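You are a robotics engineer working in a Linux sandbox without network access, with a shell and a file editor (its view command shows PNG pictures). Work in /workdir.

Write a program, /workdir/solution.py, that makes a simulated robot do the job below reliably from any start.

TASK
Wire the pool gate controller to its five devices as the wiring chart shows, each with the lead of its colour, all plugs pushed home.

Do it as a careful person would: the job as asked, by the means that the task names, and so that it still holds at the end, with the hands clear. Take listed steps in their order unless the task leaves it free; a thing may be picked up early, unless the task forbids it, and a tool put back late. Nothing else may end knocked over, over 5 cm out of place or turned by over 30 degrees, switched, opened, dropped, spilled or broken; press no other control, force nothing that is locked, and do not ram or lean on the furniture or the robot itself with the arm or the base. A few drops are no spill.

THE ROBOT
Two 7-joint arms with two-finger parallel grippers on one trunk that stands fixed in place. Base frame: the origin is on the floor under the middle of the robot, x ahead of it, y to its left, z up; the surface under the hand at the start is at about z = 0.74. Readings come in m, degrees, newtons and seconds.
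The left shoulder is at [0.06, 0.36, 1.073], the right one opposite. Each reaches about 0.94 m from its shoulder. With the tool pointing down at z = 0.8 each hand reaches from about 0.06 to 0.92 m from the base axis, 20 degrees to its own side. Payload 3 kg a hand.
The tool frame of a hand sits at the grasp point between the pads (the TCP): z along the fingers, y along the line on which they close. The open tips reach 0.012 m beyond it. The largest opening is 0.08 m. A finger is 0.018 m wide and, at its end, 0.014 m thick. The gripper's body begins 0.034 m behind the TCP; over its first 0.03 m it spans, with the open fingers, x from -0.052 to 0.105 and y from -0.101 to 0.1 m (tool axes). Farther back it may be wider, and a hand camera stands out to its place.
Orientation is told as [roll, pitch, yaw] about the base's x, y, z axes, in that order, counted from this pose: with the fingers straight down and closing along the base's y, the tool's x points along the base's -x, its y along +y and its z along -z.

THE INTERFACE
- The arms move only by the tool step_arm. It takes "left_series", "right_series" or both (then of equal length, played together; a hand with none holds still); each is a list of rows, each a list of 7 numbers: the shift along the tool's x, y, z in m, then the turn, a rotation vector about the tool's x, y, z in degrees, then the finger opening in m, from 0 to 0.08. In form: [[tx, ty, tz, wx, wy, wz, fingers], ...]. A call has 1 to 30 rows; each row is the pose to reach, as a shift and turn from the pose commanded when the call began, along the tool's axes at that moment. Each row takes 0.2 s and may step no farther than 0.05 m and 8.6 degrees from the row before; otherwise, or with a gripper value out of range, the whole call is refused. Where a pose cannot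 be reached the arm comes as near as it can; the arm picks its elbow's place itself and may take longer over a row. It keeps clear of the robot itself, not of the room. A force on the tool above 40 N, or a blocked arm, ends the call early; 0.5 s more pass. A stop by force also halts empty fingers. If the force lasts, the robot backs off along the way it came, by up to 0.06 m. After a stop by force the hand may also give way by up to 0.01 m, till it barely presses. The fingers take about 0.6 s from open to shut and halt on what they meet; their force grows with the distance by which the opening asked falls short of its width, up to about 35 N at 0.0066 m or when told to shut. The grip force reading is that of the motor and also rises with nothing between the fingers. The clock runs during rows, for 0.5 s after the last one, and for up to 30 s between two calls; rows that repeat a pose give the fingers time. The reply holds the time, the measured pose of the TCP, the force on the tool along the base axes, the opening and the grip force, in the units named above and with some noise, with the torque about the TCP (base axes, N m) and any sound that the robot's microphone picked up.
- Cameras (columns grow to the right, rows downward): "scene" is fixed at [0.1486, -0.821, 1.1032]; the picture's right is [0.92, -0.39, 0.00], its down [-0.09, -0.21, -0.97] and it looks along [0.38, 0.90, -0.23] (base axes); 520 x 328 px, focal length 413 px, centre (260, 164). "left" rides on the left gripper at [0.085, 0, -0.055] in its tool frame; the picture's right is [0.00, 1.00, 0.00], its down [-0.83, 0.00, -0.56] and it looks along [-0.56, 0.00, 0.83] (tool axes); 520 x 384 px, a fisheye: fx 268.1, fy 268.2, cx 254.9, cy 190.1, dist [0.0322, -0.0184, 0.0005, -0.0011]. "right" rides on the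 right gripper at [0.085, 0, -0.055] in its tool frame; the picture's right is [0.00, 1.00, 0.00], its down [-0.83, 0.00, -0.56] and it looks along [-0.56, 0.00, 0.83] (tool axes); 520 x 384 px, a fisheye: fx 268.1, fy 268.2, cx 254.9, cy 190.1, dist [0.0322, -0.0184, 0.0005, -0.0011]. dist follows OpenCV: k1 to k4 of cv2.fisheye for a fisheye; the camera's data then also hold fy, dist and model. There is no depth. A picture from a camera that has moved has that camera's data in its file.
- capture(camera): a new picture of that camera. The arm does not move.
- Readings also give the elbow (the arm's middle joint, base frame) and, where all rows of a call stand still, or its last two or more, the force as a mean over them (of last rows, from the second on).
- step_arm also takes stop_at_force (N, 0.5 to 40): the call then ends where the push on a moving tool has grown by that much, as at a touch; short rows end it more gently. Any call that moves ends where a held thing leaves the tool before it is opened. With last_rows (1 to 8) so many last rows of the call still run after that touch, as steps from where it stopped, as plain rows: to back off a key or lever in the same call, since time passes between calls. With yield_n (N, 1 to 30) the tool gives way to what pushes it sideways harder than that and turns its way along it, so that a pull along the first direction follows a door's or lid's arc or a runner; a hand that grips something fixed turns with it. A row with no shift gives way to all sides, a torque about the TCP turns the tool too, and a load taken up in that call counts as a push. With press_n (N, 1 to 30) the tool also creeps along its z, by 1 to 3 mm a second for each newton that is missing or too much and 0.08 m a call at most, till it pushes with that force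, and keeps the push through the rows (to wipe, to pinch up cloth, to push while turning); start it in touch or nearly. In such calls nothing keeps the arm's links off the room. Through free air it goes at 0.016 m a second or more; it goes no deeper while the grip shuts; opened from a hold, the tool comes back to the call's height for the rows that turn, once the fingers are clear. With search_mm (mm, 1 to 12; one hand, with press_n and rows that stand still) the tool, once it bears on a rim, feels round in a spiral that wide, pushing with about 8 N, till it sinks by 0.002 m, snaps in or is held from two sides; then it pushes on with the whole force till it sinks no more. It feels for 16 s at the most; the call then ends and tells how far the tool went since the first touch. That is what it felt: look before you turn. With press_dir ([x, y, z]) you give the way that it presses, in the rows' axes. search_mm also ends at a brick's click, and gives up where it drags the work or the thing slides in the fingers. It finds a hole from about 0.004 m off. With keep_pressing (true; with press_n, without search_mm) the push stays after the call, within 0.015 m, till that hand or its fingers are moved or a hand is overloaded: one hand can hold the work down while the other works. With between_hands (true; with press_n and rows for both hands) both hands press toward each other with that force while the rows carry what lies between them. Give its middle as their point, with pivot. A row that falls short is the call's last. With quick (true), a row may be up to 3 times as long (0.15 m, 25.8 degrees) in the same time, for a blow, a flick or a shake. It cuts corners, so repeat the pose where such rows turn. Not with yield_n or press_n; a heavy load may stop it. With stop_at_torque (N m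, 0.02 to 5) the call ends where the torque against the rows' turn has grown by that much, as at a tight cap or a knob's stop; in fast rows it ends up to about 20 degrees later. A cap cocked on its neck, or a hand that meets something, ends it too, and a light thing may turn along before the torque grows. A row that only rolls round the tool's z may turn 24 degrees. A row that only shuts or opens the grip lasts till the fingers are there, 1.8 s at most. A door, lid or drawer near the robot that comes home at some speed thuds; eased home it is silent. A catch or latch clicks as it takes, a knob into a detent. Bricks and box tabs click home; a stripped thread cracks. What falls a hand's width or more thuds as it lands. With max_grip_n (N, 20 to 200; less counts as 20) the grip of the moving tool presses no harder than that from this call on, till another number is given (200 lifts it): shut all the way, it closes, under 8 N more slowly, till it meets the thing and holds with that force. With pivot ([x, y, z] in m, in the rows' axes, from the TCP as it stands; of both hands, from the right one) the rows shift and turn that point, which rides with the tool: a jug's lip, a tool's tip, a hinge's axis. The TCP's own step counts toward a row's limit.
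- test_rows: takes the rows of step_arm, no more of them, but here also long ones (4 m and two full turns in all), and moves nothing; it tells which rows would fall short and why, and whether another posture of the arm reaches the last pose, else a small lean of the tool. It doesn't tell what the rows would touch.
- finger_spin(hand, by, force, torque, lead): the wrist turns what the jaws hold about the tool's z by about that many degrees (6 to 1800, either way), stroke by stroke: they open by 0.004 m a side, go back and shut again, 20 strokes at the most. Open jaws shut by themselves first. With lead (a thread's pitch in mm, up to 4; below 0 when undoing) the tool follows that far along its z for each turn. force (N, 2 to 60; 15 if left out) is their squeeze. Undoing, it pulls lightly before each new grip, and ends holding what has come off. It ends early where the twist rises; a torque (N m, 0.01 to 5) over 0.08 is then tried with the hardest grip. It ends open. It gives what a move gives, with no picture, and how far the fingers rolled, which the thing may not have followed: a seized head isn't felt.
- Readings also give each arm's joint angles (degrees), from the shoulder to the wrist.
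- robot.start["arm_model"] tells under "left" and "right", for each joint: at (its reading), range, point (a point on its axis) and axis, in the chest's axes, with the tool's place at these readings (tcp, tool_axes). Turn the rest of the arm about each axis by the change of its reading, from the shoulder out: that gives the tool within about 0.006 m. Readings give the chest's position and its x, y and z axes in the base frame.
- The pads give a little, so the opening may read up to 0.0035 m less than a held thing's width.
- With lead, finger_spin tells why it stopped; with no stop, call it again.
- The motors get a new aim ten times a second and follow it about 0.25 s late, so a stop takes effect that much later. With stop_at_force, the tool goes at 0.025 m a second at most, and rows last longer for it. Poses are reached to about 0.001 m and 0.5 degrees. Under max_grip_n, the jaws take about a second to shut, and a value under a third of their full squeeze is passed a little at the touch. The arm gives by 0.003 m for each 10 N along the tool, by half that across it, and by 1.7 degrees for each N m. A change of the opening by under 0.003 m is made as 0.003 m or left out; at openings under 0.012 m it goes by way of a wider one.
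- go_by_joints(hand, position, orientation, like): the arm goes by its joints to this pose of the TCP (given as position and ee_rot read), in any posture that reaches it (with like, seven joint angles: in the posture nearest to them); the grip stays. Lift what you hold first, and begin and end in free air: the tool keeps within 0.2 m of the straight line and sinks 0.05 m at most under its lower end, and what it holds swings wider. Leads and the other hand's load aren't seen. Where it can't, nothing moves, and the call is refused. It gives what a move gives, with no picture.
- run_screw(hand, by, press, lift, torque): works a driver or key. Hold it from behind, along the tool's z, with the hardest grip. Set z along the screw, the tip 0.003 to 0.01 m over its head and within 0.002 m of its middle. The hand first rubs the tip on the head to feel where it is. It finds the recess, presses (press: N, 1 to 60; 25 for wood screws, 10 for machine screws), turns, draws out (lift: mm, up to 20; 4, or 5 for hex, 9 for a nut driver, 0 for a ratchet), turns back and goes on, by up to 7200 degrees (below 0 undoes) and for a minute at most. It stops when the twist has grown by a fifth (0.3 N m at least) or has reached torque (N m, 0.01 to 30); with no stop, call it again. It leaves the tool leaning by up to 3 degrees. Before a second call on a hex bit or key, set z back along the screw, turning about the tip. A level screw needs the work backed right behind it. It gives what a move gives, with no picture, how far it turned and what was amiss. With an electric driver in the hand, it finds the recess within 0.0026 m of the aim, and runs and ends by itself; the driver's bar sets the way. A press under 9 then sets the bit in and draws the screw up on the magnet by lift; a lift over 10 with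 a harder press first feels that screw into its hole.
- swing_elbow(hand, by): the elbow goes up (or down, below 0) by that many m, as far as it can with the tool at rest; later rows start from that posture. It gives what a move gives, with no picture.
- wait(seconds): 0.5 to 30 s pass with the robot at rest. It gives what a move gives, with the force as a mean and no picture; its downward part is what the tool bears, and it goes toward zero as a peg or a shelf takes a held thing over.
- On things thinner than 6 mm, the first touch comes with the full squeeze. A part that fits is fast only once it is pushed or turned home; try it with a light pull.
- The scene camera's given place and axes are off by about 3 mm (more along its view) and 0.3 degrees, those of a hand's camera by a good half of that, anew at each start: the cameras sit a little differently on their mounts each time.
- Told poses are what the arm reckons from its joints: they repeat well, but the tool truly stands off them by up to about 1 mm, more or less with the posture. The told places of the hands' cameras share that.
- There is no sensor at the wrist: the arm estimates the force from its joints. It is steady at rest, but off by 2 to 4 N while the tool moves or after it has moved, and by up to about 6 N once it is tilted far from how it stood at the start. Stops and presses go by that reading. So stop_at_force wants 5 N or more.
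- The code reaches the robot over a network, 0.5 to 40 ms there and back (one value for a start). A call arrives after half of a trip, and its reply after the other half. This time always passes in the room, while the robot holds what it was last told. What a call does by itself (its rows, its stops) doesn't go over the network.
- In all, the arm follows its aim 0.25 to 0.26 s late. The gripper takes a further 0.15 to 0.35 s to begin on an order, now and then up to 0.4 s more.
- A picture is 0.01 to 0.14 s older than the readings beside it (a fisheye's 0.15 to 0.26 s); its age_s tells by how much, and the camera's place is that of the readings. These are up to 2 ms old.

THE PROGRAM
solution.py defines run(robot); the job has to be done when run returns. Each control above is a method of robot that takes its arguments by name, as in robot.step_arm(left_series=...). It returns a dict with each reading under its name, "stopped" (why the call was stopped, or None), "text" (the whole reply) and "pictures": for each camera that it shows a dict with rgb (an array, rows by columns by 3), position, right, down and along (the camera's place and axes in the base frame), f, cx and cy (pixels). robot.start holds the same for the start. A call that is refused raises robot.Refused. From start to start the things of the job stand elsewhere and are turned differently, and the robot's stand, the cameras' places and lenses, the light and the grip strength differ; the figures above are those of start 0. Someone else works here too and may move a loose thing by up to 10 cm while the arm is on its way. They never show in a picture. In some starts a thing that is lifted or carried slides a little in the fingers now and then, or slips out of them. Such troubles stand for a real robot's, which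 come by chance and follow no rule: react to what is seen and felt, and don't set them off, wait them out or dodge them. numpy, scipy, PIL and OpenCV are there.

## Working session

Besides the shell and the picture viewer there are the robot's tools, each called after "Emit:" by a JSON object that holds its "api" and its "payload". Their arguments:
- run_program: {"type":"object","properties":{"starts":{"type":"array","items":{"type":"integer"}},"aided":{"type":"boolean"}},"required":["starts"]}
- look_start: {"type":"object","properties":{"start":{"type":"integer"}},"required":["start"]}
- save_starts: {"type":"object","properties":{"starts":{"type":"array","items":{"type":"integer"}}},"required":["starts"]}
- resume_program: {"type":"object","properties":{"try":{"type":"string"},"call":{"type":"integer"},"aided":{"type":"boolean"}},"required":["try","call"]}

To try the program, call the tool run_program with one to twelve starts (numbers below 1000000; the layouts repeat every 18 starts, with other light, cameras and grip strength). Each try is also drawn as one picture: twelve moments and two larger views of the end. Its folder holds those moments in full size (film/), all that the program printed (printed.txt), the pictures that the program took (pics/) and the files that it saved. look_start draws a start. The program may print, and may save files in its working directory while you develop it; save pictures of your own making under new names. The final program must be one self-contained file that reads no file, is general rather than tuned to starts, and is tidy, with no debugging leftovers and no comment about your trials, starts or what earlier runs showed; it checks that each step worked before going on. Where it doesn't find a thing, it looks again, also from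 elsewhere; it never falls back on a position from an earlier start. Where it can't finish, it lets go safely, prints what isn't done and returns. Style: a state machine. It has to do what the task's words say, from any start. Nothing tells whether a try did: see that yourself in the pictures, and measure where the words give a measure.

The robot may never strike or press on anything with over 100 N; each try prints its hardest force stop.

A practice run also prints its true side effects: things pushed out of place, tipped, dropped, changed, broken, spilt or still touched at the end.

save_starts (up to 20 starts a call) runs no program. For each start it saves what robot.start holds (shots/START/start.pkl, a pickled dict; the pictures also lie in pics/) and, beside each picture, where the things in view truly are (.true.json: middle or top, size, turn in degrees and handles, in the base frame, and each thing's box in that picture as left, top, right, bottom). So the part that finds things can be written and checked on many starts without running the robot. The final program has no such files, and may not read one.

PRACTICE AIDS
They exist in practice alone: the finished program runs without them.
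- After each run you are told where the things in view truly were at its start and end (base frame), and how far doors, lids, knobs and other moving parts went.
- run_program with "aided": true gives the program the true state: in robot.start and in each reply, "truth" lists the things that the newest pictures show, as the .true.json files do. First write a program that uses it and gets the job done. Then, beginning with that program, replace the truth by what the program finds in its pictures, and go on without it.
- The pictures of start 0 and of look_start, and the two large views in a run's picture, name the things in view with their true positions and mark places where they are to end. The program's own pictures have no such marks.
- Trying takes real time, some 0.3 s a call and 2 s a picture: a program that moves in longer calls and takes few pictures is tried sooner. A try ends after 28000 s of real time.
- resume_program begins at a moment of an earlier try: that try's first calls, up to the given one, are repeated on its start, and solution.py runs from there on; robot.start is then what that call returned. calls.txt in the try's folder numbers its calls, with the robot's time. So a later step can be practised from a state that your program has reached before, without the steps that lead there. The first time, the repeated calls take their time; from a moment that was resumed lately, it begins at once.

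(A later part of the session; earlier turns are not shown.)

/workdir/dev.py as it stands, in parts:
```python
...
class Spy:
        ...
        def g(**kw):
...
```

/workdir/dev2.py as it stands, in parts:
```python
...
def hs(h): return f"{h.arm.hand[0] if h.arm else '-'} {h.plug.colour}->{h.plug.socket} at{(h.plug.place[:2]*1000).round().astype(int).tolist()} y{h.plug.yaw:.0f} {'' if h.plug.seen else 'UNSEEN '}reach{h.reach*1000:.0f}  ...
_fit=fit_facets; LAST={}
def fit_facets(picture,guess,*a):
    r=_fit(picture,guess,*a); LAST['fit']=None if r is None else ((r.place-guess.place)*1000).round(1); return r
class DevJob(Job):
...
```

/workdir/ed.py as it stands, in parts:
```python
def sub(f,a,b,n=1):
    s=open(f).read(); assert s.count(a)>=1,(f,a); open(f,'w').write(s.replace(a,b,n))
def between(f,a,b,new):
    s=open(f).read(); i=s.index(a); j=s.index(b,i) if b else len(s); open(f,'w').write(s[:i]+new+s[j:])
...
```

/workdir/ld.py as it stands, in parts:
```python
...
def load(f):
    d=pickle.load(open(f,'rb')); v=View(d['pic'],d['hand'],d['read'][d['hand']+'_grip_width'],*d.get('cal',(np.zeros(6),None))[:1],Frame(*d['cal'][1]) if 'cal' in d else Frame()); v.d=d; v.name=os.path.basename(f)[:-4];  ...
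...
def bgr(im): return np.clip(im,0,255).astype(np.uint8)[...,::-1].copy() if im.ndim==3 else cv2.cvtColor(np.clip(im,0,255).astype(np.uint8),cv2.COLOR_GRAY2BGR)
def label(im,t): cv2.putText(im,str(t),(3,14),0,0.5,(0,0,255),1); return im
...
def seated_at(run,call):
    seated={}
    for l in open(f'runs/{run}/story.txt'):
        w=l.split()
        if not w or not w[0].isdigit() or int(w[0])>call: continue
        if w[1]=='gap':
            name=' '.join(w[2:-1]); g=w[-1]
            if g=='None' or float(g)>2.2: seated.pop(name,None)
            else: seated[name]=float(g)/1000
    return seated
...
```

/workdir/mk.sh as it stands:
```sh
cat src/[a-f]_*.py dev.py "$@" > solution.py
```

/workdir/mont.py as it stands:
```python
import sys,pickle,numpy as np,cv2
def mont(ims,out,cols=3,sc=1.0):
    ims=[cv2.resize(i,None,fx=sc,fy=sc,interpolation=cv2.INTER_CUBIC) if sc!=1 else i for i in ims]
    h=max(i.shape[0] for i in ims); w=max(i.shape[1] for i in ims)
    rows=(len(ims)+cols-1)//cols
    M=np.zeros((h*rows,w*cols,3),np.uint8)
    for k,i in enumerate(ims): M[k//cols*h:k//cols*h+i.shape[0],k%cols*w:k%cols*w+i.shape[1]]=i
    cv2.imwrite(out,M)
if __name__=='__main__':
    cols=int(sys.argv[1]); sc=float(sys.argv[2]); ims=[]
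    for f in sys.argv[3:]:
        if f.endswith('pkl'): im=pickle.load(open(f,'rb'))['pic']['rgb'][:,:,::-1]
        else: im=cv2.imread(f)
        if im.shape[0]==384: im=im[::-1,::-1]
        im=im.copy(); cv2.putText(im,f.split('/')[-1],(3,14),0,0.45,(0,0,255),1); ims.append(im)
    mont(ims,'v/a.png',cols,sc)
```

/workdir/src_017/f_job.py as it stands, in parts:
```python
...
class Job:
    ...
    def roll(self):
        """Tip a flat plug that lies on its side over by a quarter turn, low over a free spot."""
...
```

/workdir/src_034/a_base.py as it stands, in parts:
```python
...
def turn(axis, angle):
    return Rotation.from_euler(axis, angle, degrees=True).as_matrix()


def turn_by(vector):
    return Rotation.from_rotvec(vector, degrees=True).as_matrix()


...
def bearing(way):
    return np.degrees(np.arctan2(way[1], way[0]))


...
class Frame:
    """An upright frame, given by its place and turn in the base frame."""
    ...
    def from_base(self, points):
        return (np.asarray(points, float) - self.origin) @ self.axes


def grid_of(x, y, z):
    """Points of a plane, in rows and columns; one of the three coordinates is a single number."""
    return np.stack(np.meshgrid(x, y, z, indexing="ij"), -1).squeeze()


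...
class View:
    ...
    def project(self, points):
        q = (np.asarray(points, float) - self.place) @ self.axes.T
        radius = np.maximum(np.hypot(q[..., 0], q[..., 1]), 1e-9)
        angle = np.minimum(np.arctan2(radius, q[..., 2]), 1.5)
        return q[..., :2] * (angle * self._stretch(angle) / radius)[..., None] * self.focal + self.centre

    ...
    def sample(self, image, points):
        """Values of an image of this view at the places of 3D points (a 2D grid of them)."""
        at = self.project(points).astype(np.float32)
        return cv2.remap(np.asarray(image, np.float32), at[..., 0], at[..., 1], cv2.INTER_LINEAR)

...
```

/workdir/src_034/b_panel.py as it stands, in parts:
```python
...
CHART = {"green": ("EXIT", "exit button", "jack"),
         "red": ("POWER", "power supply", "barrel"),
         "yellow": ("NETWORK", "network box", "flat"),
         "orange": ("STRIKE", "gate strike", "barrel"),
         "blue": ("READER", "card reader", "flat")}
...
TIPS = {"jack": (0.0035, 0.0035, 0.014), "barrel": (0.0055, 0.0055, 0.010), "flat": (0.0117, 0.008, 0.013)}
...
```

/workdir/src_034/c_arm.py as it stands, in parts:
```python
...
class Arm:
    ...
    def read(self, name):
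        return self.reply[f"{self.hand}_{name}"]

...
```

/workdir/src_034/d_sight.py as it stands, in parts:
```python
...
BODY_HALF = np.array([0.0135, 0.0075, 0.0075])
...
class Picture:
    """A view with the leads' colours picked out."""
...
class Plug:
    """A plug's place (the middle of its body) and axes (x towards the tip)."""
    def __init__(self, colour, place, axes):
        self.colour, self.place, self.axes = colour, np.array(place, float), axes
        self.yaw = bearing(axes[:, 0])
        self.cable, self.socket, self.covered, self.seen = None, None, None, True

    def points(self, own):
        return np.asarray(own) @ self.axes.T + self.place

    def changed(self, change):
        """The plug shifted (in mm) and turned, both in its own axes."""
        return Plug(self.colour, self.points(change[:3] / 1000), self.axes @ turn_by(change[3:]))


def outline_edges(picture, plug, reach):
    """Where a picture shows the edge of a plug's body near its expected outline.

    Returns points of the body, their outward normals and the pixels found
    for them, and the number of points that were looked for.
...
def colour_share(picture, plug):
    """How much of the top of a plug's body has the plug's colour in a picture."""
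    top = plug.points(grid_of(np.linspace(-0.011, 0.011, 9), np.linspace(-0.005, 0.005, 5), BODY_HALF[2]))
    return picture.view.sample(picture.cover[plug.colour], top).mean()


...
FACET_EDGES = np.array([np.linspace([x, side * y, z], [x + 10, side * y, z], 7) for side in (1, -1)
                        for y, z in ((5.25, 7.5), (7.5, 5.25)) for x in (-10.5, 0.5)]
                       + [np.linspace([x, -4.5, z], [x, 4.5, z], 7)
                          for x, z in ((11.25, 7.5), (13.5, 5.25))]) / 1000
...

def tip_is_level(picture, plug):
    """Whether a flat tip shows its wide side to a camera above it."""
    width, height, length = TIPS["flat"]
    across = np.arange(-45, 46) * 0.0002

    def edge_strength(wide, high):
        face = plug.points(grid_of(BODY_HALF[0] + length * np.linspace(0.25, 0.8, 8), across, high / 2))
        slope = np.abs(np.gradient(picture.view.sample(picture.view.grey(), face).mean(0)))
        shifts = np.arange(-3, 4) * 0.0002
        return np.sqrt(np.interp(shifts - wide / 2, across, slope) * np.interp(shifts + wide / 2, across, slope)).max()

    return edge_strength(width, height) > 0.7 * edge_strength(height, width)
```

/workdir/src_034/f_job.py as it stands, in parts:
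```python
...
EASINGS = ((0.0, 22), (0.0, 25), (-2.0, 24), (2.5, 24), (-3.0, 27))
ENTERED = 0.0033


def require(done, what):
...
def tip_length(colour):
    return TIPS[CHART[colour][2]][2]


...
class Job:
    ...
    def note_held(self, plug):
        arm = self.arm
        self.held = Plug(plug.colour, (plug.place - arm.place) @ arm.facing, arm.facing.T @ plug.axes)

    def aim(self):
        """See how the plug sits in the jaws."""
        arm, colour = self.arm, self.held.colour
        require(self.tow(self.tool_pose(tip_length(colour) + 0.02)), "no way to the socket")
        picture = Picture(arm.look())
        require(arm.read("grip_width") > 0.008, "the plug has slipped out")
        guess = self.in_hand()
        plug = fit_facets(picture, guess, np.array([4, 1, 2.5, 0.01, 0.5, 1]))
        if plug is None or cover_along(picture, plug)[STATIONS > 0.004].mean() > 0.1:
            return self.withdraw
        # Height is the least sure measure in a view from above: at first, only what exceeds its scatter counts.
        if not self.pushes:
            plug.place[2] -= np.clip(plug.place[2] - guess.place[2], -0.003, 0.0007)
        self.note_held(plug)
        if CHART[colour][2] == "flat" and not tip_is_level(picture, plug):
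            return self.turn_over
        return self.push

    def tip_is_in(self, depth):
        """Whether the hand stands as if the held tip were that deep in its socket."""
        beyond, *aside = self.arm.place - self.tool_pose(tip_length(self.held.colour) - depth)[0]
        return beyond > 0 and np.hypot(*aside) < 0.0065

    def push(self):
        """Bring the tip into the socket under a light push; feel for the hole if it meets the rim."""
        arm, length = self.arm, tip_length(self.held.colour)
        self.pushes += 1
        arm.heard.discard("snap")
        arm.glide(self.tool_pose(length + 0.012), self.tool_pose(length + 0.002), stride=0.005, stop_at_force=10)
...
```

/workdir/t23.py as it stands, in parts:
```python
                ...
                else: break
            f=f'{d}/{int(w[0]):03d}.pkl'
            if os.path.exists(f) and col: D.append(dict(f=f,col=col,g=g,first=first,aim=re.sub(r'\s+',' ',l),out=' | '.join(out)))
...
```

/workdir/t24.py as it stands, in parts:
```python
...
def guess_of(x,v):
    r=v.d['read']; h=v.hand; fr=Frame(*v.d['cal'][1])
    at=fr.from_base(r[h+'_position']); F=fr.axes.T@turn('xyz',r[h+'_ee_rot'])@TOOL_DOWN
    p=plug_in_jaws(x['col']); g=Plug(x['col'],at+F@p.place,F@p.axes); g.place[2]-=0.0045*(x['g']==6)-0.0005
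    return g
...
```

```bash
cd /workdir; cat ed.py; cat > p4.py <<'E'
from ed import *
sub(D,'''        self.yaw = bearing(axes[:, 0])
''','''        self.yaw, self.pitch = bearing(axes[:, 0]), np.degrees(np.arcsin(axes[2, 0]))
''')
sub(D,'''        return Plug(self.colour, self.points(change[:3] / 1000), self.axes @ turn_by(change[3:]))
''','''        return Plug(self.colour, self.points(change[:3] / 1000), self.axes @ turn_by(change[3:]))

    def pitched(self, angle, about=0.0):
        """The plug with its tip raised by an angle, turned about a point that far ahead of its middle."""
        axes = self.axes @ turn("y", -angle)
        return Plug(self.colour, self.place + about * (self.axes - axes)[:, 0], axes)
''')
between(D,'''                       + [np.linspace([x, -4.5, z]''','''def tip_is_level''','''                       + [np.linspace([side * x, -4.5, z], [side * x, 4.5, z], 7) for side in (1, -1)
                          for x, z in ((11.25, 7.5), (13.5, 5.25))]) / 1000
# How far a held plug may be from a guess, as in Plug.changed, and the changes to try in units of that.
HELD_SPREAD = np.array([4, 1, 2.5, 0.01, 6, 1])
HELD_TRIALS = np.array(list(itertools.product(np.linspace(-1.4, 1.4, 57), np.linspace(-1, 1, 21), np.linspace(-1, 1, 7),
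                                              [0], [-0.4, 0, 0.4], [-1, 0, 1])))


def fit_facets(picture, guess):
    """Fit a plug that is seen from close above by the edges of its facets.

    Returns the plug and a score for those edges, which is 0 if the picture shows no such plug.
    """
    view, steps, each = picture.view, np.arange(-400, 401) / 10, np.arange(len(FACET_EDGES))
    image = cv2.GaussianBlur(view.rgb.astype(np.float32), (0, 0), 0.6) / max(view.rgb.mean(), 1)

    def middles(change):
        return view.project(guess.changed(change * HELD_SPREAD).points(FACET_EDGES)).mean(1)

    change = np.zeros(6)
    for trials in (2.5 * HELD_TRIALS, 0.6 * HELD_TRIALS, np.zeros((1, 6))):
        pixels = view.project(guess.changed(change * HELD_SPREAD).points(FACET_EDGES))
        normals = (pixels[:, -1] - pixels[:, 0])[:, ::-1] * [1, -1]
        normals /= np.linalg.norm(normals, axis=1, keepdims=True)
        lines = (pixels[:, None] + steps[:, None, None] * normals[:, None, None]).astype(np.float32)
        profiles = np.array([cv2.remap(image, line, None, cv2.INTER_CUBIC).mean(1) for line in lines])
        strength = np.linalg.norm(np.roll(profiles, 5, 1) - np.roll(profiles, -5, 1), axis=-1)
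        slopes = np.array([((middles(change + step) - middles(change)) * normals).sum(1) for step in np.eye(6)])
        cells = np.clip(np.round((trials @ slopes - steps[0]) * 10).astype(int), 20, len(steps) - 21)
        scores = np.sqrt(strength + 0.01)[each, cells].sum(1) - 0.02 * ((change + trials) ** 2).sum(1)
        best = np.argmax(scores)
        near = np.argmax(strength[each[:, None], cells[best][:, None] + np.arange(-12, 13)], axis=1)
        peaks = cells[best] + near - 12
        weights = np.clip(strength[each, peaks] / 0.1, 0, 1) * (near % 24 > 0)
        found = pixels.mean(1) + steps[peaks, None] * normals
        change = least_squares(lambda c: np.r_[((middles(c) - found) * normals).sum(1) * weights / 0.25, c],
                               change + trials[best], loss="soft_l1").x
    plug = guess.changed(change * HELD_SPREAD)
    return plug, scores[best] * (colour_share(picture, plug) > 0.4 and weights.mean() > 0.35)


def sight_held(picture, guess):
    """The plug in the jaws, which may have swivelled between the pads; None if the picture does not show it."""
    fits = [fit_facets(picture, guess.pitched(angle, -0.008)) for angle in range(-24, 37, 12)]
    plug, score = max(fits, key=lambda fit: fit[1] - 0.0002 * (fit[0].pitch - guess.pitch) ** 2)
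    return plug if score > 0 else None


''')
sub(J,'''        plug = fit_facets(picture, guess, np.array([4, 1, 2.5, 0.01, 0.5, 1]))
''','''        plug = sight_held(picture, guess)
''')
between(J,'''        # Height is the least sure''','''    def tip_is_in''','''        if CHART[colour][2] == "flat" and not tip_is_level(picture, plug):
            self.note_held(plug)
            return self.turn_over
        # Height and pitch are the least sure measures from above: at first, only what exceeds their scatter counts.
        if not self.pushes:
            plug = plug.pitched(-np.clip(plug.pitch - guess.pitch, -5, 1))
            plug.place[2] -= np.clip(plug.place[2] - guess.place[2], -0.003, 0.0007)
        self.note_held(plug)
        lean = np.degrees(np.arccos(-self.held.axes[2, 2]))
        excess = lean - np.clip(lean, *LEAN_RANGE)
        self.held = self.held.pitched(excess, BODY_HALF[0] + tip_length(colour))
        return self.push if abs(excess) < 6 else self.withdraw

''')
sub(J,'''ENTERED = 0.0033
''','''ENTERED = 0.0033
LEAN_RANGE = (29.0, 50.0)
''')
E
python p4.py; python - <<'E'
import re
s=open('/workdir/dev2.py').read()
s=s.replace('''_fit=fit_facets; LAST={}
def fit_facets(picture,guess,*a):
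    r=_fit(picture,guess,*a); LAST['fit']=None if r is None else ((r.place-guess.place)*1000).round(1); return r''','''_fit=sight_held; LAST={}
def sight_held(picture,guess):
    r=_fit(picture,guess); LAST['fit']=None if r is None else np.r_[(r.place-guess.place)*1000,r.pitch-guess.pitch].round(1)
    pickle.dump((guess.colour,guess.place,guess.axes),open(f'guess{SPY.n:03d}.pk','wb')); return r''')
open('/workdir/dev2.py','w').write(s)
E
cat > t27.py <<'E'
from t24 import *
np.set_printoptions(precision=1,suppress=True,linewidth=170)
R=pickle.load(open('pitchres.pkl','rb'))
def best(r): return r[np.argmax(r[:,0]-0.0002*r[:,1]**2)]
for x,r in list(zip(D,R))[::28]:
    v=load(x['f']); g=guess_of(x,v); t=time.time(); p=sight_held(Picture(v),g)
    print(best(r)[1:5],None if p is None else np.r_[p.pitch,(p.place-g.place)*1000],f'{time.time()-t:.1f}s')
E
python t27.py
```

```text
def sub(f,a,b,n=1):
    s=open(f).read(); assert s.count(a)>=1,(f,a); open(f,'w').write(s.replace(a,b,n))
def between(f,a,b,new):
    s=open(f).read(); i=s.index(a); j=s.index(b,i) if b else len(s); open(f,'w').write(s[:i]+new+s[j:])
A,B,C,D,E,J=['src/'+n+'.py' for n in ('a_base','b_panel','c_arm','d_sight','e_plan','f_job')]
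[ 0.3  1.4 -0.4 -3.5] [ 0.3  1.4 -0.4 -3.5] 0.6s
[-3.5  0.5 -0.9 -1.6] [-3.5  0.5 -0.9 -1.6] 0.6s
[ 8.3  4.  -0.4  1. ] [ 8.3  4.  -0.4  1. ] 0.4s
[-12.8   1.2   0.5   1.4] [10.3  2.2  0.6 -1.7] 0.3s
[12.9  1.9 -0.4 -0.6] [12.6  1.8 -0.3 -1.1] 0.4s
[-1.8  1.6 -0.2  1.9] [-1.8  1.6 -0.2  1.9] 0.4s
[-2.5  0.2 -1.1 -0.7] [-2.5  0.2 -1.1 -0.7] 0.3s
[ 3.6  0.  -0.1 -0.2] [ 3.6  0.  -0.1 -0.2] 0.4s
[-1.7  0.5 -0.5  0. ] [-1.7  0.5 -0.5  0. ] 0.4s
[-17.5  -2.1   0.6   1.3] [-19.6  -2.2   0.6   1.4] 0.4s
[-6.9 -0.9 -0.9 -2.5] [-7.2 -1.  -0.9 -2.6] 0.4s
[-3.2  0.7  0.3 -1.6] [-3.2  0.7  0.3 -1.6] 0.4s
[-8.7 -0.2 -0.7  1.9] [-8.7 -0.2 -0.7  1.9] 0.4s
[-2.4 -0.5 -0.3 -1. ] [-2.4 -0.5 -0.3 -1. ] 0.4s
[-8.   0.1 -1.3 -1.1] [-7.7  0.1 -1.3 -1.1] 0.3s
```

```bash
cd /workdir; sh mk.sh dev2.py; python -c "import solution"
```

```text
(no output)
```

Emit:
{"api": "run_program", "payload": {"starts": [63,69,81,60,37,54,61,58], "aided": true}}

```text
start 63: the program ran to its end; ended at 1379 s after 860 calls; force stops 0; side effects: none; picture: runs/035_start63/film.png
truly, at the start (base frame, m): blue gate lead middle [0.609, 0.024, 0.744]; blue plug middle [0.586, 0.31, 0.747], turned -5.0 degrees; blue plug middle [0.639, -0.262, 0.747], turned -175.0 degrees; red gate lead middle [0.68, -0.075, 0.743]; red plug middle [0.646, 0.209, 0.748], turned 18.0 degrees; red plug middle [0.684, -0.36, 0.747], turned 179.0 degrees; green gate lead middle [0.529, -0.025, 0.743]; green plug middle [0.531, 0.263, 0.747], turned 0.0 degrees; green plug middle [0.527, -0.313, 0.747], turned 180.0 degrees; orange gate lead middle [0.688, 0.213, 0.743]; orange plug middle [0.735, 0.494, 0.747], turned -10.0 degrees; orange plug middle [0.668, -0.07, 0.747], turned -177.0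 degrees; yellow gate lead middle [0.596, 0.11, 0.743]; yellow plug middle [0.616, 0.396, 0.747], turned -3.0 degrees; yellow plug middle [0.574, -0.176, 0.747], turned 176.0 degrees
truly, at the end (base frame, m): blue gate lead middle [0.624, 0.092, 0.761]; blue plug middle [0.742, 0.265, 0.79], turned -90.0 degrees; blue plug middle [0.742, -0.04, 0.79], turned -90.0 degrees; red gate lead middle [0.615, 0.242, 0.76]; red plug middle [0.741, 0.385, 0.79], turned -90.0 degrees; red plug middle [0.741, 0.095, 0.79], turned -90.0 degrees; green gate lead middle [0.626, -0.018, 0.758]; green plug middle [0.743, 0.14, 0.79], turned -90.0 degrees; green plug middle [0.743, -0.16, 0.79], turned -90.0 degrees; orange gate lead middle [0.621, -0.103, 0.772]; orange plug middle [0.741, 0.005, 0.79], turned -90.0 degrees; orange plug middle [0.739, -0.245, 0.791], turned -91.0 degrees; yellow gate lead middle [0.638, -0.108, 0.769]; yellow plug middle [0.742, 0.05, 0.79], turned -90.0 degrees; yellow plug middle [0.742, -0.325, 0.79], turned -90.0 degrees
All ten plugs are home.
actions 22 calls 860 clock 1378.9

start 69: the program ran to its end; ended at 934 s after 556 calls; force stops 0; side effects: none; picture: runs/035_start69/film.png
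truly, at the start (base frame, m): blue gate lead middle [0.598, 0.113, 0.743]; blue plug middle [0.638, 0.397, 0.748], turned -17.0 degrees; blue plug middle [0.575, -0.174, 0.747], turned 175.0 degrees; red gate lead middle [0.682, 0.084, 0.743]; red plug middle [0.713, 0.368, 0.747], turned -6.0 degrees; red plug middle [0.651, -0.2, 0.747], turned 174.0 degrees; green gate lead middle [0.536, 0.128, 0.743]; green plug middle [0.547, 0.416, 0.747], turned -2.0 degrees; green plug middle [0.527, -0.16, 0.747], turned 178.0 degrees; orange gate lead middle [0.617, 0.22, 0.743]; orange plug middle [0.61, 0.505, 0.747], turned -1.0 degrees; orange plug middle [0.625, -0.066, 0.747], turned -179.0 degrees; yellow gate lead middle [0.654, 0.283, 0.743]; yellow plug middle [0.65, 0.571, 0.747], turned 1.0 degrees; yellow plug middle [0.657, -0.004, 0.747], turned -179.0 degrees
truly, at the end (base frame, m): blue gate lead middle [0.612, 0.222, 0.76]; blue plug middle [0.742, 0.365, 0.79], turned -90.0 degrees; blue plug middle [0.743, 0.06, 0.79], turned -90.0 degrees; red gate lead middle [0.61, 0.337, 0.761]; red plug middle [0.741, 0.485, 0.79], turned -91.0 degrees; red plug middle [0.741, 0.195, 0.79], turned 90.0 degrees; green gate lead middle [0.638, 0.078, 0.757]; green plug middle [0.743, 0.24, 0.79], turned -90.0 degrees; green plug middle [0.743, -0.06, 0.79], turned -90.0 degrees; orange gate lead middle [0.639, -0.024, 0.757]; orange plug middle [0.741, 0.105, 0.79], turned -90.0 degrees; orange plug middle [0.741, -0.145, 0.79], turned -90.0 degrees; yellow gate lead middle [0.646, -0.007, 0.764]; yellow plug middle [0.742, 0.15, 0.79], turned -91.0 degrees; yellow plug middle [0.742, -0.224, 0.79], turned -93.0 degrees
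All ten plugs are home.
actions 15 calls 556 clock 934.4

start 81: the program ran to its end; ended at 1306 s after 824 calls; force stops 0; side effects: none; picture: runs/035_start81/film.png
truly, at the start (base frame, m): blue gate lead middle [0.609, 0.024, 0.744]; blue plug middle [0.586, 0.31, 0.747], turned -5.0 degrees; blue plug middle [0.639, -0.262, 0.747], turned -175.0 degrees; red gate lead middle [0.68, -0.074, 0.743]; red plug middle [0.646, 0.209, 0.748], turned 18.0 degrees; red plug middle [0.684, -0.36, 0.747], turned 179.0 degrees; green gate lead middle [0.529, -0.025, 0.743]; green plug middle [0.531, 0.263, 0.747], turned 0.0 degrees; green plug middle [0.527, -0.313, 0.747], turned 180.0 degrees; orange gate lead middle [0.688, 0.213, 0.743]; orange plug middle [0.735, 0.495, 0.747], turned -10.0 degrees; orange plug middle [0.668, -0.07, 0.747], turned -177.0 degrees; yellow gate lead middle [0.596, 0.11, 0.743]; yellow plug middle [0.616, 0.397, 0.747], turned -3.0 degrees; yellow plug middle [0.574, -0.176, 0.747], turned 176.0 degrees
truly, at the end (base frame, m): blue gate lead middle [0.629, 0.101, 0.761]; blue plug middle [0.742, 0.265, 0.79], turned -90.0 degrees; blue plug middle [0.742, -0.04, 0.79], turned -90.0 degrees; red gate lead middle [0.614, 0.24, 0.759]; red plug middle [0.741, 0.096, 0.79], turned -91.0 degrees; green gate lead middle [0.633, 0.015, 0.76]; green plug middle [0.743, 0.14, 0.79], turned -90.0 degrees; green plug middle [0.743, -0.16, 0.79], turned -90.0 degrees; orange gate lead middle [0.651, -0.052, 0.765]; orange plug middle [0.74, 0.006, 0.79], turned -91.0 degrees; orange plug middle [0.741, -0.245, 0.791], turned -90.0 degrees; yellow gate lead middle [0.649, -0.101, 0.76]; yellow plug middle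 [0.742, 0.05, 0.789], turned -90.0 degrees; yellow plug middle [0.743, -0.324, 0.79], turned -90.0 degrees
grasp: the jaws closed on more than the lead
All ten plugs are home.
actions 24 calls 824 clock 1306.2

start 60: the program ran to its end; ended at 1644 s after 1004 calls; force stops 0; side effects: none; picture: runs/035_start60/film.png
truly, at the start (base frame, m): blue gate lead middle [0.55, 0.268, 0.746]; blue plug middle [0.577, 0.552, 0.747], turned 33.0 degrees; blue plug middle [0.566, -0.018, 0.747], turned -177.0 degrees; red gate lead middle [0.605, 0.161, 0.743]; red plug middle [0.602, 0.444, 0.747], turned 5.0 degrees; red plug middle [0.583, -0.119, 0.747], turned -179.0 degrees; green gate lead middle [0.425, 0.219, 0.743]; green plug middle [0.437, 0.507, 0.747], turned -2.0 degrees; green plug middle [0.414, -0.069, 0.747], turned 178.0 degrees; orange gate lead middle [0.56, 0.187, 0.745]; orange plug middle [0.472, 0.336, 0.747], turned 100.0 degrees; orange plug middle [0.638, -0.021, 0.748], turned -136.0 degrees; yellow gate lead middle [0.52, 0.152, 0.744]; yellow plug middle [0.584, 0.427, 0.747], turned -11.0 degrees; yellow plug middle [0.475, -0.127, 0.747], turned 173.0 degrees
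truly, at the end (base frame, m): blue gate lead middle [0.544, 0.236, 0.755]; blue plug middle [0.642, 0.365, 0.791], turned 90.0 degrees; blue plug middle [0.642, 0.061, 0.79], turned 90.0 degrees; red gate lead middle [0.582, 0.263, 0.773]; red plug middle [0.64, 0.484, 0.79], turned -87.0 degrees; red plug middle [0.641, 0.195, 0.79], turned -30.0 degrees; green gate lead middle [0.564, 0.12, 0.77]; green plug middle [0.643, 0.24, 0.79], turned -90.0 degrees; green plug middle [0.643, -0.059, 0.79], turned -92.0 degrees; orange gate lead middle [0.552, 0.013, 0.763]; orange plug middle [0.64, 0.106, 0.79], turned 32.0 degrees; orange plug middle [0.641, -0.145, 0.79], turned -159.0 degrees; yellow gate lead middle [0.547, -0.02, 0.761]; yellow plug middle [0.642, 0.15, 0.79], turned -90.0 degrees; yellow plug middle [0.643, -0.225, 0.79], turned -90.0 degrees
lay: the lead did not come along
grasp: the jaws closed on more than the lead
All ten plugs are home.
actions 27 calls 1003 clock 1643.5

start 37: the program ran to its end; ended at 1717 s after 1052 calls; force stops 0; side effects: none; picture: runs/035_start37/film.png
truly, at the start (base frame, m): blue gate lead middle [0.607, 0.048, 0.743]; blue plug middle [0.602, 0.333, 0.747], turned 0.0 degrees; blue plug middle [0.608, -0.237, 0.747], turned -176.0 degrees; red gate lead middle [0.73, -0.016, 0.743]; red plug middle [0.726, 0.27, 0.747], turned 1.0 degrees; red plug middle [0.735, -0.301, 0.747], turned -179.0 degrees; green gate lead middle [0.616, -0.082, 0.744]; green plug middle [0.547, 0.189, 0.747], turned 6.0 degrees; green plug middle [0.649, -0.362, 0.747], turned -177.0 degrees; orange gate lead middle [0.659, 0.04, 0.743]; orange plug middle [0.67, 0.325, 0.747], turned -3.0 degrees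; orange plug middle [0.649, -0.246, 0.747], turned 178.0 degrees; yellow gate lead middle [0.639, 0.129, 0.744]; yellow plug middle [0.671, 0.415, 0.747], turned -13.0 degrees; yellow plug middle [0.573, -0.148, 0.747], turned 157.0 degrees
truly, at the end (base frame, m): blue gate lead middle [0.619, 0.059, 0.756]; blue plug middle [0.742, 0.215, 0.79], turned -90.0 degrees; blue plug middle [0.742, -0.09, 0.79], turned -90.0 degrees; red gate lead middle [0.651, 0.128, 0.769]; red plug middle [0.741, 0.335, 0.79], turned -89.0 degrees; red plug middle [0.741, 0.045, 0.79], turned -91.0 degrees; green gate lead middle [0.651, -0.11, 0.764]; green plug middle [0.743, 0.09, 0.79], turned -90.0 degrees; green plug middle [0.743, -0.21, 0.79], turned -90.0 degrees; orange gate lead middle [0.611, -0.15, 0.76]; orange plug middle [0.741, -0.045, 0.79], turned -89.0 degrees; orange plug middle [0.741, -0.295, 0.79], turned -90.0 degrees; yellow gate lead middle [0.627, -0.188, 0.758]; yellow plug middle [0.742, 0.0, 0.79], turned -90.0 degrees; yellow plug middle [0.743, -0.375, 0.79], turned -90.0 degrees
carry: the plug did not come along
grasp: the jaws closed on more than the lead
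grasp: the jaws closed on more than the lead
grasp: the jaws closed on more than the lead
All ten plugs are home.
actions 36 calls 1052 clock 1716.8

start 54: the program ran to its end; ended at 2197 s after 1288 calls; force stops 2, the hardest at 45 N; side effects: none; picture: runs/035_start54/film.png
truly, at the start (base frame, m): blue gate lead middle [0.571, 0.082, 0.743]; blue plug middle [0.593, 0.368, 0.747], turned -5.0 degrees; blue plug middle [0.548, -0.203, 0.748], turned 178.0 degrees; red gate lead middle [0.504, 0.004, 0.744]; red plug middle [0.542, 0.286, 0.747], turned -7.0 degrees; red plug middle [0.487, -0.28, 0.747], turned 170.0 degrees; green gate lead middle [0.377, 0.017, 0.743]; green plug middle [0.356, 0.304, 0.747], turned 4.0 degrees; green plug middle [0.399, -0.271, 0.747], turned -176.0 degrees; orange gate lead middle [0.53, 0.013, 0.743]; orange plug middle [0.455, 0.285, 0.747], turned 24.0 degrees; orange plug middle [0.567, -0.268, 0.747], turned -174.0 degrees; yellow gate lead middle [0.529, 0.202, 0.744]; yellow plug middle [0.464, 0.479, 0.747], turned 16.0 degrees; yellow plug middle [0.587, -0.074, 0.747], turned 178.0 degrees
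truly, at the end (base frame, m): blue gate lead middle [0.521, 0.108, 0.77]; blue plug middle [0.592, 0.265, 0.79], turned 90.0 degrees; blue plug middle [0.592, -0.04, 0.79], turned -89.0 degrees; red gate lead middle [0.463, 0.245, 0.759]; red plug middle [0.591, 0.095, 0.79], turned -90.0 degrees; green gate lead middle [0.463, -0.006, 0.763]; green plug middle [0.593, 0.14, 0.79], turned -90.0 degrees; green plug middle [0.593, -0.16, 0.79], turned -90.0 degrees; orange gate lead middle [0.49, -0.072, 0.759]; orange plug middle [0.591, 0.005, 0.79], turned -90.0 degrees; orange plug middle [0.59, -0.244, 0.79], turned -93.0 degrees; yellow gate lead middle [0.48, -0.126, 0.759]; yellow plug middle [0.592, 0.05, 0.79], turned -90.0 degrees; yellow plug middle [0.592, -0.324, 0.79], turned -91.0 degrees
turn_over: no way to the plug's tip
grasp: the jaws closed on more than the lead
grasp: the jaws closed on more than the lead
carry: the plug did not come along
turn_over: no way to the plug's tip
grasp: the jaws closed on more than the lead
grasp: the jaws closed on more than the lead
turn_over: no way to the plug's tip
grasp: the jaws closed on more than the lead
grasp: the jaws closed on more than the lead
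grasp: the jaws closed on more than the lead
grasp: the jaws closed on more than the lead
grasp: the jaws closed on more than the lead
grasp: the jaws closed on more than the lead
turn_over: no way to the plug's tip
lay: no free spot for the plug
All ten plugs are home.
actions 60 calls 1287 clock 2197.5

start 61: the program ran to its end; ended at 1273 s after 773 calls; force stops 0; side effects: none; picture: runs/035_start61/film.png
truly, at the start (base frame, m): blue gate lead middle [0.599, 0.211, 0.743]; blue plug middle [0.64, 0.496, 0.747], turned -12.0 degrees; blue plug middle [0.559, -0.074, 0.747], turned 169.0 degrees; red gate lead middle [0.643, 0.105, 0.743]; red plug middle [0.636, 0.391, 0.747], turned 2.0 degrees; red plug middle [0.651, -0.18, 0.747], turned -178.0 degrees; green gate lead middle [0.497, 0.068, 0.743]; green plug middle [0.471, 0.354, 0.747], turned 5.0 degrees; green plug middle [0.524, -0.219, 0.747], turned -175.0 degrees; orange gate lead middle [0.575, 0.133, 0.743]; orange plug middle [0.584, 0.418, 0.747], turned -2.0 degrees; orange plug middle [0.566, -0.153, 0.747], turned 175.0 degrees; yellow gate lead middle [0.547, 0.269, 0.743]; yellow plug middle [0.579, 0.555, 0.747], turned -6.0 degrees; yellow plug middle [0.515, -0.016, 0.747], turned 174.0 degrees
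truly, at the end (base frame, m): blue gate lead middle [0.587, 0.214, 0.762]; blue plug middle [0.692, 0.365, 0.79], turned -89.0 degrees; blue plug middle [0.692, 0.06, 0.79], turned -90.0 degrees; red gate lead middle [0.607, 0.284, 0.767]; red plug middle [0.691, 0.485, 0.79], turned -90.0 degrees; red plug middle [0.69, 0.195, 0.79], turned -90.0 degrees; green gate lead middle [0.607, 0.15, 0.77]; green plug middle [0.693, 0.24, 0.79], turned -90.0 degrees; green plug middle [0.693, -0.06, 0.79], turned -90.0 degrees; orange gate lead middle [0.568, 0.01, 0.759]; orange plug middle [0.691, 0.105, 0.79], turned -90.0 degrees; orange plug middle [0.691, -0.145, 0.79], turned -90.0 degrees; yellow gate lead middle [0.606, -0.005, 0.767]; yellow plug middle [0.692, 0.151, 0.79], turned -92.0 degrees; yellow plug middle [0.692, -0.225, 0.79], turned -90.0 degrees
grasp: a finger came down on something
stretch: the plug did not come along
All ten plugs are home.
actions 26 calls 773 clock 1272.9

start 58: the program ran to its end; ended at 1332 s after 836 calls; force stops 1, the hardest at 40 N; side effects: none; picture: runs/035_start58/film.png
truly, at the start (base frame, m): blue gate lead middle [0.631, 0.15, 0.743]; blue plug middle [0.602, 0.436, 0.747], turned 6.0 degrees; blue plug middle [0.661, -0.136, 0.747], turned -174.0 degrees; red gate lead middle [0.607, -0.069, 0.744]; red plug middle [0.657, 0.21, 0.747], turned -3.0 degrees; red plug middle [0.538, -0.343, 0.747], turned 174.0 degrees; green gate lead middle [0.592, -0.11, 0.744]; green plug middle [0.571, 0.176, 0.747], turned 1.0 degrees; green plug middle [0.628, -0.396, 0.747], turned -174.0 degrees; orange gate lead middle [0.591, 0.021, 0.744]; orange plug middle [0.633, 0.302, 0.748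], turned -8.0 degrees; orange plug middle [0.562, -0.26, 0.747], turned -175.0 degrees; yellow gate lead middle [0.509, 0.094, 0.743]; yellow plug middle [0.496, 0.381, 0.747], turned 3.0 degrees; yellow plug middle [0.521, -0.193, 0.747], turned -177.0 degrees
truly, at the end (base frame, m): blue gate lead middle [0.585, 0.099, 0.762]; blue plug middle [0.692, 0.215, 0.79], turned -90.0 degrees; blue plug middle [0.692, -0.089, 0.789], turned -91.0 degrees; red gate lead middle [0.628, 0.109, 0.773]; red plug middle [0.69, 0.334, 0.79], turned 98.0 degrees; red plug middle [0.69, 0.045, 0.791], turned -90.0 degrees; green gate lead middle [0.595, -0.021, 0.764]; green plug middle [0.693, 0.09, 0.79], turned -90.0 degrees; green plug middle [0.693, -0.21, 0.79], turned -90.0 degrees; orange gate lead middle [0.625, -0.117, 0.769]; orange plug middle [0.691, -0.045, 0.79], turned 77.0 degrees; orange plug middle [0.69, -0.293, 0.79], turned -96.0 degrees; yellow gate lead middle [0.595, -0.18, 0.754]; yellow plug middle [0.692, 0.0, 0.79], turned -90.0 degrees; yellow plug middle [0.692, -0.375, 0.79], turned -89.0 degrees
aim: the plug has slipped out
All ten plugs are home.
actions 19 calls 836 clock 1331.8
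```

```bash
cd /workdir; python st.py 035_start63 8 40 | cut -c1-260; echo; python st.py 035_start54 8 60 | cut -c1-200
```

```text
280#8 move r blue>READER at[-115, -311] y-85 hy87 o32 c0.7 |290 laid [-216. -292.] 100
305#9 IN r yellow>net at[-180, -226] y-95 g6 c0.4 |319 S g0.2 =5
341#10 IN l blue>card at[-169, 256] y91 c0.0 |355 S g0.1 =6
375#11 IN r blue>READER at[-213, -283] y-101 c0.0 |389 S g-0.3 =7
409#12 IN l yellow>NETWORK at[-154, 127] y81 g6 c0.4 |423 S g0.9 =8
442#13 IN l red>psu at[-177, 175] y109 c0.0 |457 stretched |460 S g0.0 =9
500#14 move l red>POWER at[-121, 6] y-89 reach203 hy-69 o14 c1.8 doubt red |513 SNAG |513 drew [-220. 185.]
547#15 move l red>POWER at[-114, 18] y-65 UNSEEN reach191 hy-92 o18 c1.9 doubt red |558 drew [-215. 349.] |558 POP in draw g0.3 g0.2 g0.5 g2.5 g-0.3 g-0.5 g0.2 g1.0 gNone |601 inspect survey 7
614#16 RESEAT NETWORK g2.2 R |627 ease 5 g1.0 =7
642#17 RESEAT NETWORK g0.9 R |655 ease 5 back_off |656 POP in back_off |659 S g0.9 =8 g0.1 g0.4 g0.4 g1.0 g0.3 g-0.3 g-0.0 g1.0 |697 inspect survey 7
709#18 RESEAT STRIKE g0.2 R |722 ease 5 g-1.0 =8
738#19 move r yellow>net at[-49, -325] y-38 reach83 hy-25 o29 c2.9 |748 laid [-171. -278.] -100
762#20 IN r yellow>net at[-154, -352] y-41 c0.0 |776 S g0.2 =9
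798#21 IN l red>POWER at[-198, 153] y-79 hy-63 o35 c0.4 |813 S g0.6 =10 g0.0 g0.2 g0.4 g0.3 g0.8 g-0.3 g-0.3 g-0.2 g1.1 g0.3 |857 inspect finish 10

221#8 move r yellow>net at[-25, -126] y-64 reach83 hy-29 l42 c0.8 |231 laid [-156. -98.] -100
245#9 IN r yellow>net at[-127, -176] y-59 g6 c0.4 |259 [-0.7 -0.5 2.8 -3.7] |P[-9.9 0.4 1.9] search |267 ease 5 g7.3 =0
285#10 RESEAT net g7.1 R |296 ease 3 S g0.2 =1
314#11 IN l yellow>NETWORK at[-98, 141] y74 hy66 g6 o32 c0.6 |328 S g0.6 =2
347#12 IN r orange>gate at[-126, -139] y-11 g6 c0.4 |361 [-0.7 -0.6 1.8 -6.8] S g0.6 =3
383#13 IN l orange>STRIKE at[-133, 202] y100 g6 c0.4 |397 [-1.6 -0.2 -1.1 -4.8] S g-0.3 =4
422#14 IN l red>psu at[-148, 298] y110 c0.0 |435 stretched |438 |P[-4.4 0.1 -1.6] |445 ease 5 g5.8 =4
462#15 RESEAT psu g5.8 R |473 ease 3 S g1.4 =5
491#16 move r blue>READER at[-148, -109] y-151 l15 g6 c0.6 |501 laid [-184. -72.] -100
515#17 IN r green>exit at[-206, -319] y-86 c0.0 |529 S g0.2 =6
550#18 IN l red>POWER at[-112, 118] y-64 c0.0 |565 S g0.5 =7
586#19 IN l green>EXIT at[-248, 227] y93 g6 c0.4 |600 S g0.3 =8
620#20 IN l blue>card at[-225, 265] y83 g6 c0.4 |634 [-1.3 -0.4 1.3 -15.3] turn_over |639 ! turn_over no way to the plug's tip
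658#21 IN l blue>card at[-179, 66] y-58 c0.0 |666 ! grasp the jaws closed on more than the lead
680#22 IN l blue>card at[-179, 65] y-56 g6 c0.7 |688 ! grasp the jaws closed on more than the lead
702#23 move l blue>card at[-180, 66] y-53 reach47 hy-21 o14 c0.4 |713 laid [-163. 154.] 80
726#24 IN r blue>READER at[-182, -93] y-153 hy-145 g6 o32 c0.6 |736 SNAG d pose is now the measured one |736 ! carry did not come along
748#25 IN l blue>card at[-139, 191] y24 c0.0 |762 [-1.9 -0.4 1.3 -15.5] turn_over |767 ! turn_over no way to the plug's tip
786#26 IN r blue>READER at[-142, -145] y-105 c0.0 |800 [0.9 -0.7 2. -10.5] S g0.4 =9
820#27 IN l blue>card at[-177, 68] y-38 c1.0 |828 ! grasp the jaws closed on more than the lead
842#28 IN l blue>card at[-177, 69] y-35 g6 c1.7 |850 ! grasp the jaws closed on more than the lead
864#29 move l blue>card at[-178, 69] y-34 hy-26 o32 c2.2 |875 laid [-162. 174.] 100
888#30 IN l blue>card at[-149, 208] y47 c0.0 |902 [-0.6 -0.3 -3.6 -7.3] turn_over |907 ! turn_over no way to the plug's tip
926#31 move l blue>card at[-183, 55] y-58 reach-4 hy-58 c0.2 |934 ! grasp the jaws closed on more than the lead
948#32 move l blue>card at[-183, 58] y-30 reach-4 hy-30 g6 c1.4 |956 ! grasp the jaws closed on more than the lead
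970#33 move l blue>card at[-184, 57] y-30 reach83 hy40 o14 c1.4 |980 laid [-160. 162.] 100
993#34 IN l blue>card at[-120, 160] y-37 o22 c0.1 |1001 ! grasp the jaws closed on more than the lead
1015#35 IN l blue>card at[-121, 159] y-38 g6 c0.7 |1023 ! grasp the jaws closed on more than the lead
1037#36 move l blue>card at[-122, 158] y-39 reach83 hy8 c1.1 |1048 laid [-160. 162.] 100
1062#37 IN l blue>card at[-126, 187] y11 c0.0 |1070 ! grasp the jaws closed on more than the lead
1084#38 IN l blue>card at[-126, 187] y8 g6 c0.7 |1092 ! grasp the jaws closed on more than the lead
1106#39 move l blue>card at[-126, 186] y10 reach83 hy13 c0.8 |1117 laid [-162. 174.] 100
1130#40 IN l blue>card at[-158, 218] y62 c0.0 |1144 [-1.2 -0.1 0.2 -13.7] turn_over |1149 ! turn_over no way to the plug's tip
1168#41 move l blue>card at[-175, 65] y-135 reach59 hy-98 l42 o14 c0.4 |1176 ! lay no free spot for the plug
1190#42 IN r blue>card at[-167, 69] y-143 g6 c0.4 |1207 [-0.8 -0.7 2.4 16.1] withdraw |1211 laid [-141. 212.] 80
1225#43 IN l blue>card at[-141, 221] y53 c0.0 |1239 [-0.7 -0.4 -1.9 -7.4] S g0.3 =10 g1.3 g0.6 g0.2 g0.6 g0.5 g-0.1 g0.1 g0.2 g1.0 g0.6 |1283 inspect finish 10
```

```bash
cd /workdir; cat > t28.py <<'E'
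from ld import *
import re
np.set_printoptions(precision=1,suppress=True,linewidth=170)
T=[]
for d in sorted(glob.glob('runs/035_*')):
    L=[re.sub(r'\s+',' ',l) for l in open(d+'/story.txt').read().split('\n') if l.strip()]
    for i,l in enumerate(L):
        w=l.split()
        if len(w)>1 and w[1]=='aim' and os.path.exists(f'{d}/guess{int(w[0]):03d}.pk'):
            f=f'{d}/{int(w[0]):03d}.pkl'; v=load(f); g=Plug(*pickle.load(open(f'{d}/guess{int(w[0]):03d}.pk','rb'))); fr=Frame(*v.d['cal'][1])
            ts=[t for t in v.d['truth'] if t['name']==g.colour+' plug']
            t=min(ts,key=lambda t:np.linalg.norm(fr.from_base(t['centre'])-g.place))
            out=[]
            for k in L[i+1:i+3]:
                k=k.split(' ',1)[1]
                if k.startswith(('push','ease')): out.append(k)
                else: break
            T.append(dict(f=f,g=(g.colour,g.place,g.axes),centre=fr.from_base(t['centre']),tilt=t['tilt'],tyaw=t['yaw'],aim=l,out=' | '.join(out),t=t))
pickle.dump(T,open('aimtruth.pkl','wb')); print(len(T))
for x in T:
    m=re.search(r'\[(.*)\]',x['aim']); e=np.array(m[1].split(),float) if m else None; g=Plug(*x['g'])
    if e is None or abs(e[3])>7 or abs(x['tilt']-90)>4: print(x['f'][14:-4],g.colour[:3],f'g{g.pitch:.0f}',e,'T',x['tilt'],x['tyaw'],f"{(x['centre']-g.place)[2]*1000:.1f}",x['aim'].split()[-1],x['out'].replace('push','').replace('release',''))
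E
python t28.py
```

```text
96
37/469 gre g0 [ 2.3 -0.4  0.3  2.7] T 95 -90.0 0.4 push  [-6.4 0.4 -1.5]  | ease 2 S 
37/704 red g0 [  2.1  -0.1   3.9 -13.9] T 82 -90.0 5.5 push  [-3.8 -0. -1.4]  | ease 2 S 
37/921 yel g-0 [  0.1  -0.6   0.1 -12.4] T 82 -89.0 0.6 push  [-5.3 -0.2 0.3]  | ease 2 S 
54/259 yel g-0 [-0.7 -0.5  2.8 -3.7] T 80 -91.0 3.4 push  [-9.9 0.4 1.9] search  | ease 5 
54/361 ora g0 [-0.7 -0.6  1.8 -6.8] T 85 -90.0 2.2 push  [-4.9 -0.2 -0.1]  | ease 2 S 
54/438 red g-0 [ 2.1 -0.5 -2.   2. ] T 103 -90.0 -1.7 push  [-4.4 0.1 -1.6]  | ease 5 
54/634 blu g-0 [ -1.3  -0.4   1.3 -15.3] T 92 -172.0 0.1 turn_over 
54/762 blu g-0 [ -1.9  -0.4   1.3 -15.5] T 89 64.0 0.4 turn_over 
54/800 blu g0 [  0.9  -0.7   2.  -10.5] T 88 -90.0 1.8 push  [-5.6 -0.1 -0.6]  | ease 2 S 
54/902 blu g-0 [-0.6 -0.3 -3.6 -7.3] T 87 3.0 -1.7 turn_over 
54/1144 blu g0 [ -1.2  -0.1   0.2 -13.7] T 84 10.0 1.3 turn_over 
54/1207 blu g0 [-0.8 -0.7  2.4 16.1] T 93 90.0 3.2 withdraw 
54/1239 blu g0 [-0.7 -0.4 -1.9 -7.4] T 90 90.0 -0.0 push  [-6.5 -0.1 -0.3]  | ease 2 S 
58/324 yel g-0 [ 0.9 -0.6 -1.7 -7.3] T 90 -90.0 0.5 push  [-5. -1.1 -0.4]  | ease 2 S 
58/782 ora g0 [ -0.4  -0.7   2.5 -13.6] T 90 -137.0 0.5 push  [-4.7 -0.5 3. ] search  | ease 2 S 
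60/199 gre g-0 [ 0.3 -0.3  0.3 11.6] T 90 -90.0 -0.5 push  [-7.8 -2.4 4. ] search  | ease 5 
60/264 ora g0 [-0.2 -0.1 -2.6 -7.4] T 90 -87.0 -0.4 push  [-5.6 -0.9 -0.3]  | ease 2 S 
60/319 ora g0 [ 1.8  0.4 -3.5 18.1] T 107 -90.0 -5.5 withdraw 
60/590 ora g0 [-2.1  0.4 -0.1 -5.6] T 81 -4.0 0.9 push  [-8.1 1.1 2.1] search  | ease 5 
60/692 blu g0 [ 0.5 -0.2  0.1 -2.9] T 98 -177.0 0.2 turn_over 
60/707 blu g-0 [ 0.9 -0.1  0.2  7.4] T 101 -177.0 0.7 turn_over 
60/810 red g-0 [ 0.1  0.8  0.  -9.9] T 85 -3.0 0.8 push  [-6.2 0.3 -0.5]  | ease 2 S 
60/845 red g-0 [-1.5  0.4  2.2 -5.8] T 77 -89.0 3.1 push  [-8.7 -0. 3.8] search  | ease 5 
61/126 gre g0 [ -0.9  -0.5   1.3 -11.9] T 91 -90.0 -0.3 push  [-4.1 0.7 1.7] search  | ease 2 S 
63/252 ora g-0 [ 0.4  0.9 -1.7  7.4] T 89 -90.0 -0.1 push  [-4.2 -0.5 1.6]  | ease 5 S 
69/164 gre g-0 [-0.5 -1.2  1.7 -9.6] T 90 -90.0 1.1 push  [-8. -0.1 -0.9]  | ease 4 S 
69/272 yel g-0 [ 0.9 -1.1 -2.7 -7.8] T 89 -89.0 -0.5 push  [-6.5 -0.6 -0.1]  | ease 2 S 
69/474 blu g0 [-0.9 -0.5 -1.1 19.5] T 90 -91.0 0.2 withdraw 
81/285 ora g0 [ 0.6  0.7 -0.5  9. ] T 91 -90.0 0.4 push  [-3.8 -0.3 2.5]  | ease 3 S 
81/429 yel g-0 [ 1.1  0.8 -1.2  8.6] T 91 -90.0 -0.1 push  [-4.5 0.1 2.7] search  | ease 5 
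```

```bash
cd /workdir; cat > t29.py <<'E'
from ld import *
T=pickle.load(open('aimtruth.pkl','rb'))
np.set_printoptions(precision=1,suppress=True,linewidth=170)
HELD_SPREAD[4]=0.01
rows={k:[] for k in ('jack','barrel','flat')}
for x in T:
    if 'turn_over' in x['aim']: continue
    v=load(x['f']); P=Picture(v); g=Plug(*x['g']); tp=x['tilt']-90
    p,s=fit_facets(P,g.pitched(tp-g.pitch,-0.008)); kind=CHART[g.colour][2]; L=TIPS[kind][2]
    x['fitz']=(p.place[2]-x['centre'][2]-np.sin(np.radians(tp))*(0.012-L)/2)*1000
    grid=p.points(grid_of(np.arange(0.034,0.006,-0.00025),np.arange(-0.009,0.009,0.00025),0.0))
    im=bgr(v.sample(v.rgb,grid)).copy(); k=int((0.034-0.0135-L)/0.00025); im[k,:8]=(0,0,255); im[k,-8:]=(0,0,255)
    rows[kind].append((tp,label(im,tp)))
print('z err',np.percentile([x['fitz'] for x in T if 'fitz' in x],[2,10,50,90,98]))
ims=[]
for k,r in rows.items():
    r.sort(key=lambda a:a[0]); r=r if len(r)<=18 else r[:6]+r[6:-6][::max(1,(len(r)-12)//6)][:6]+r[-6:]
    ims+=[a[1] for a in r]+[0*r[0][1]]*(18-len(r))
mont(ims,'v/a.png',18)
E
python t29.py
```

```text
z err [-2.7 -1.6 -0.1  1.1  1.5]
```

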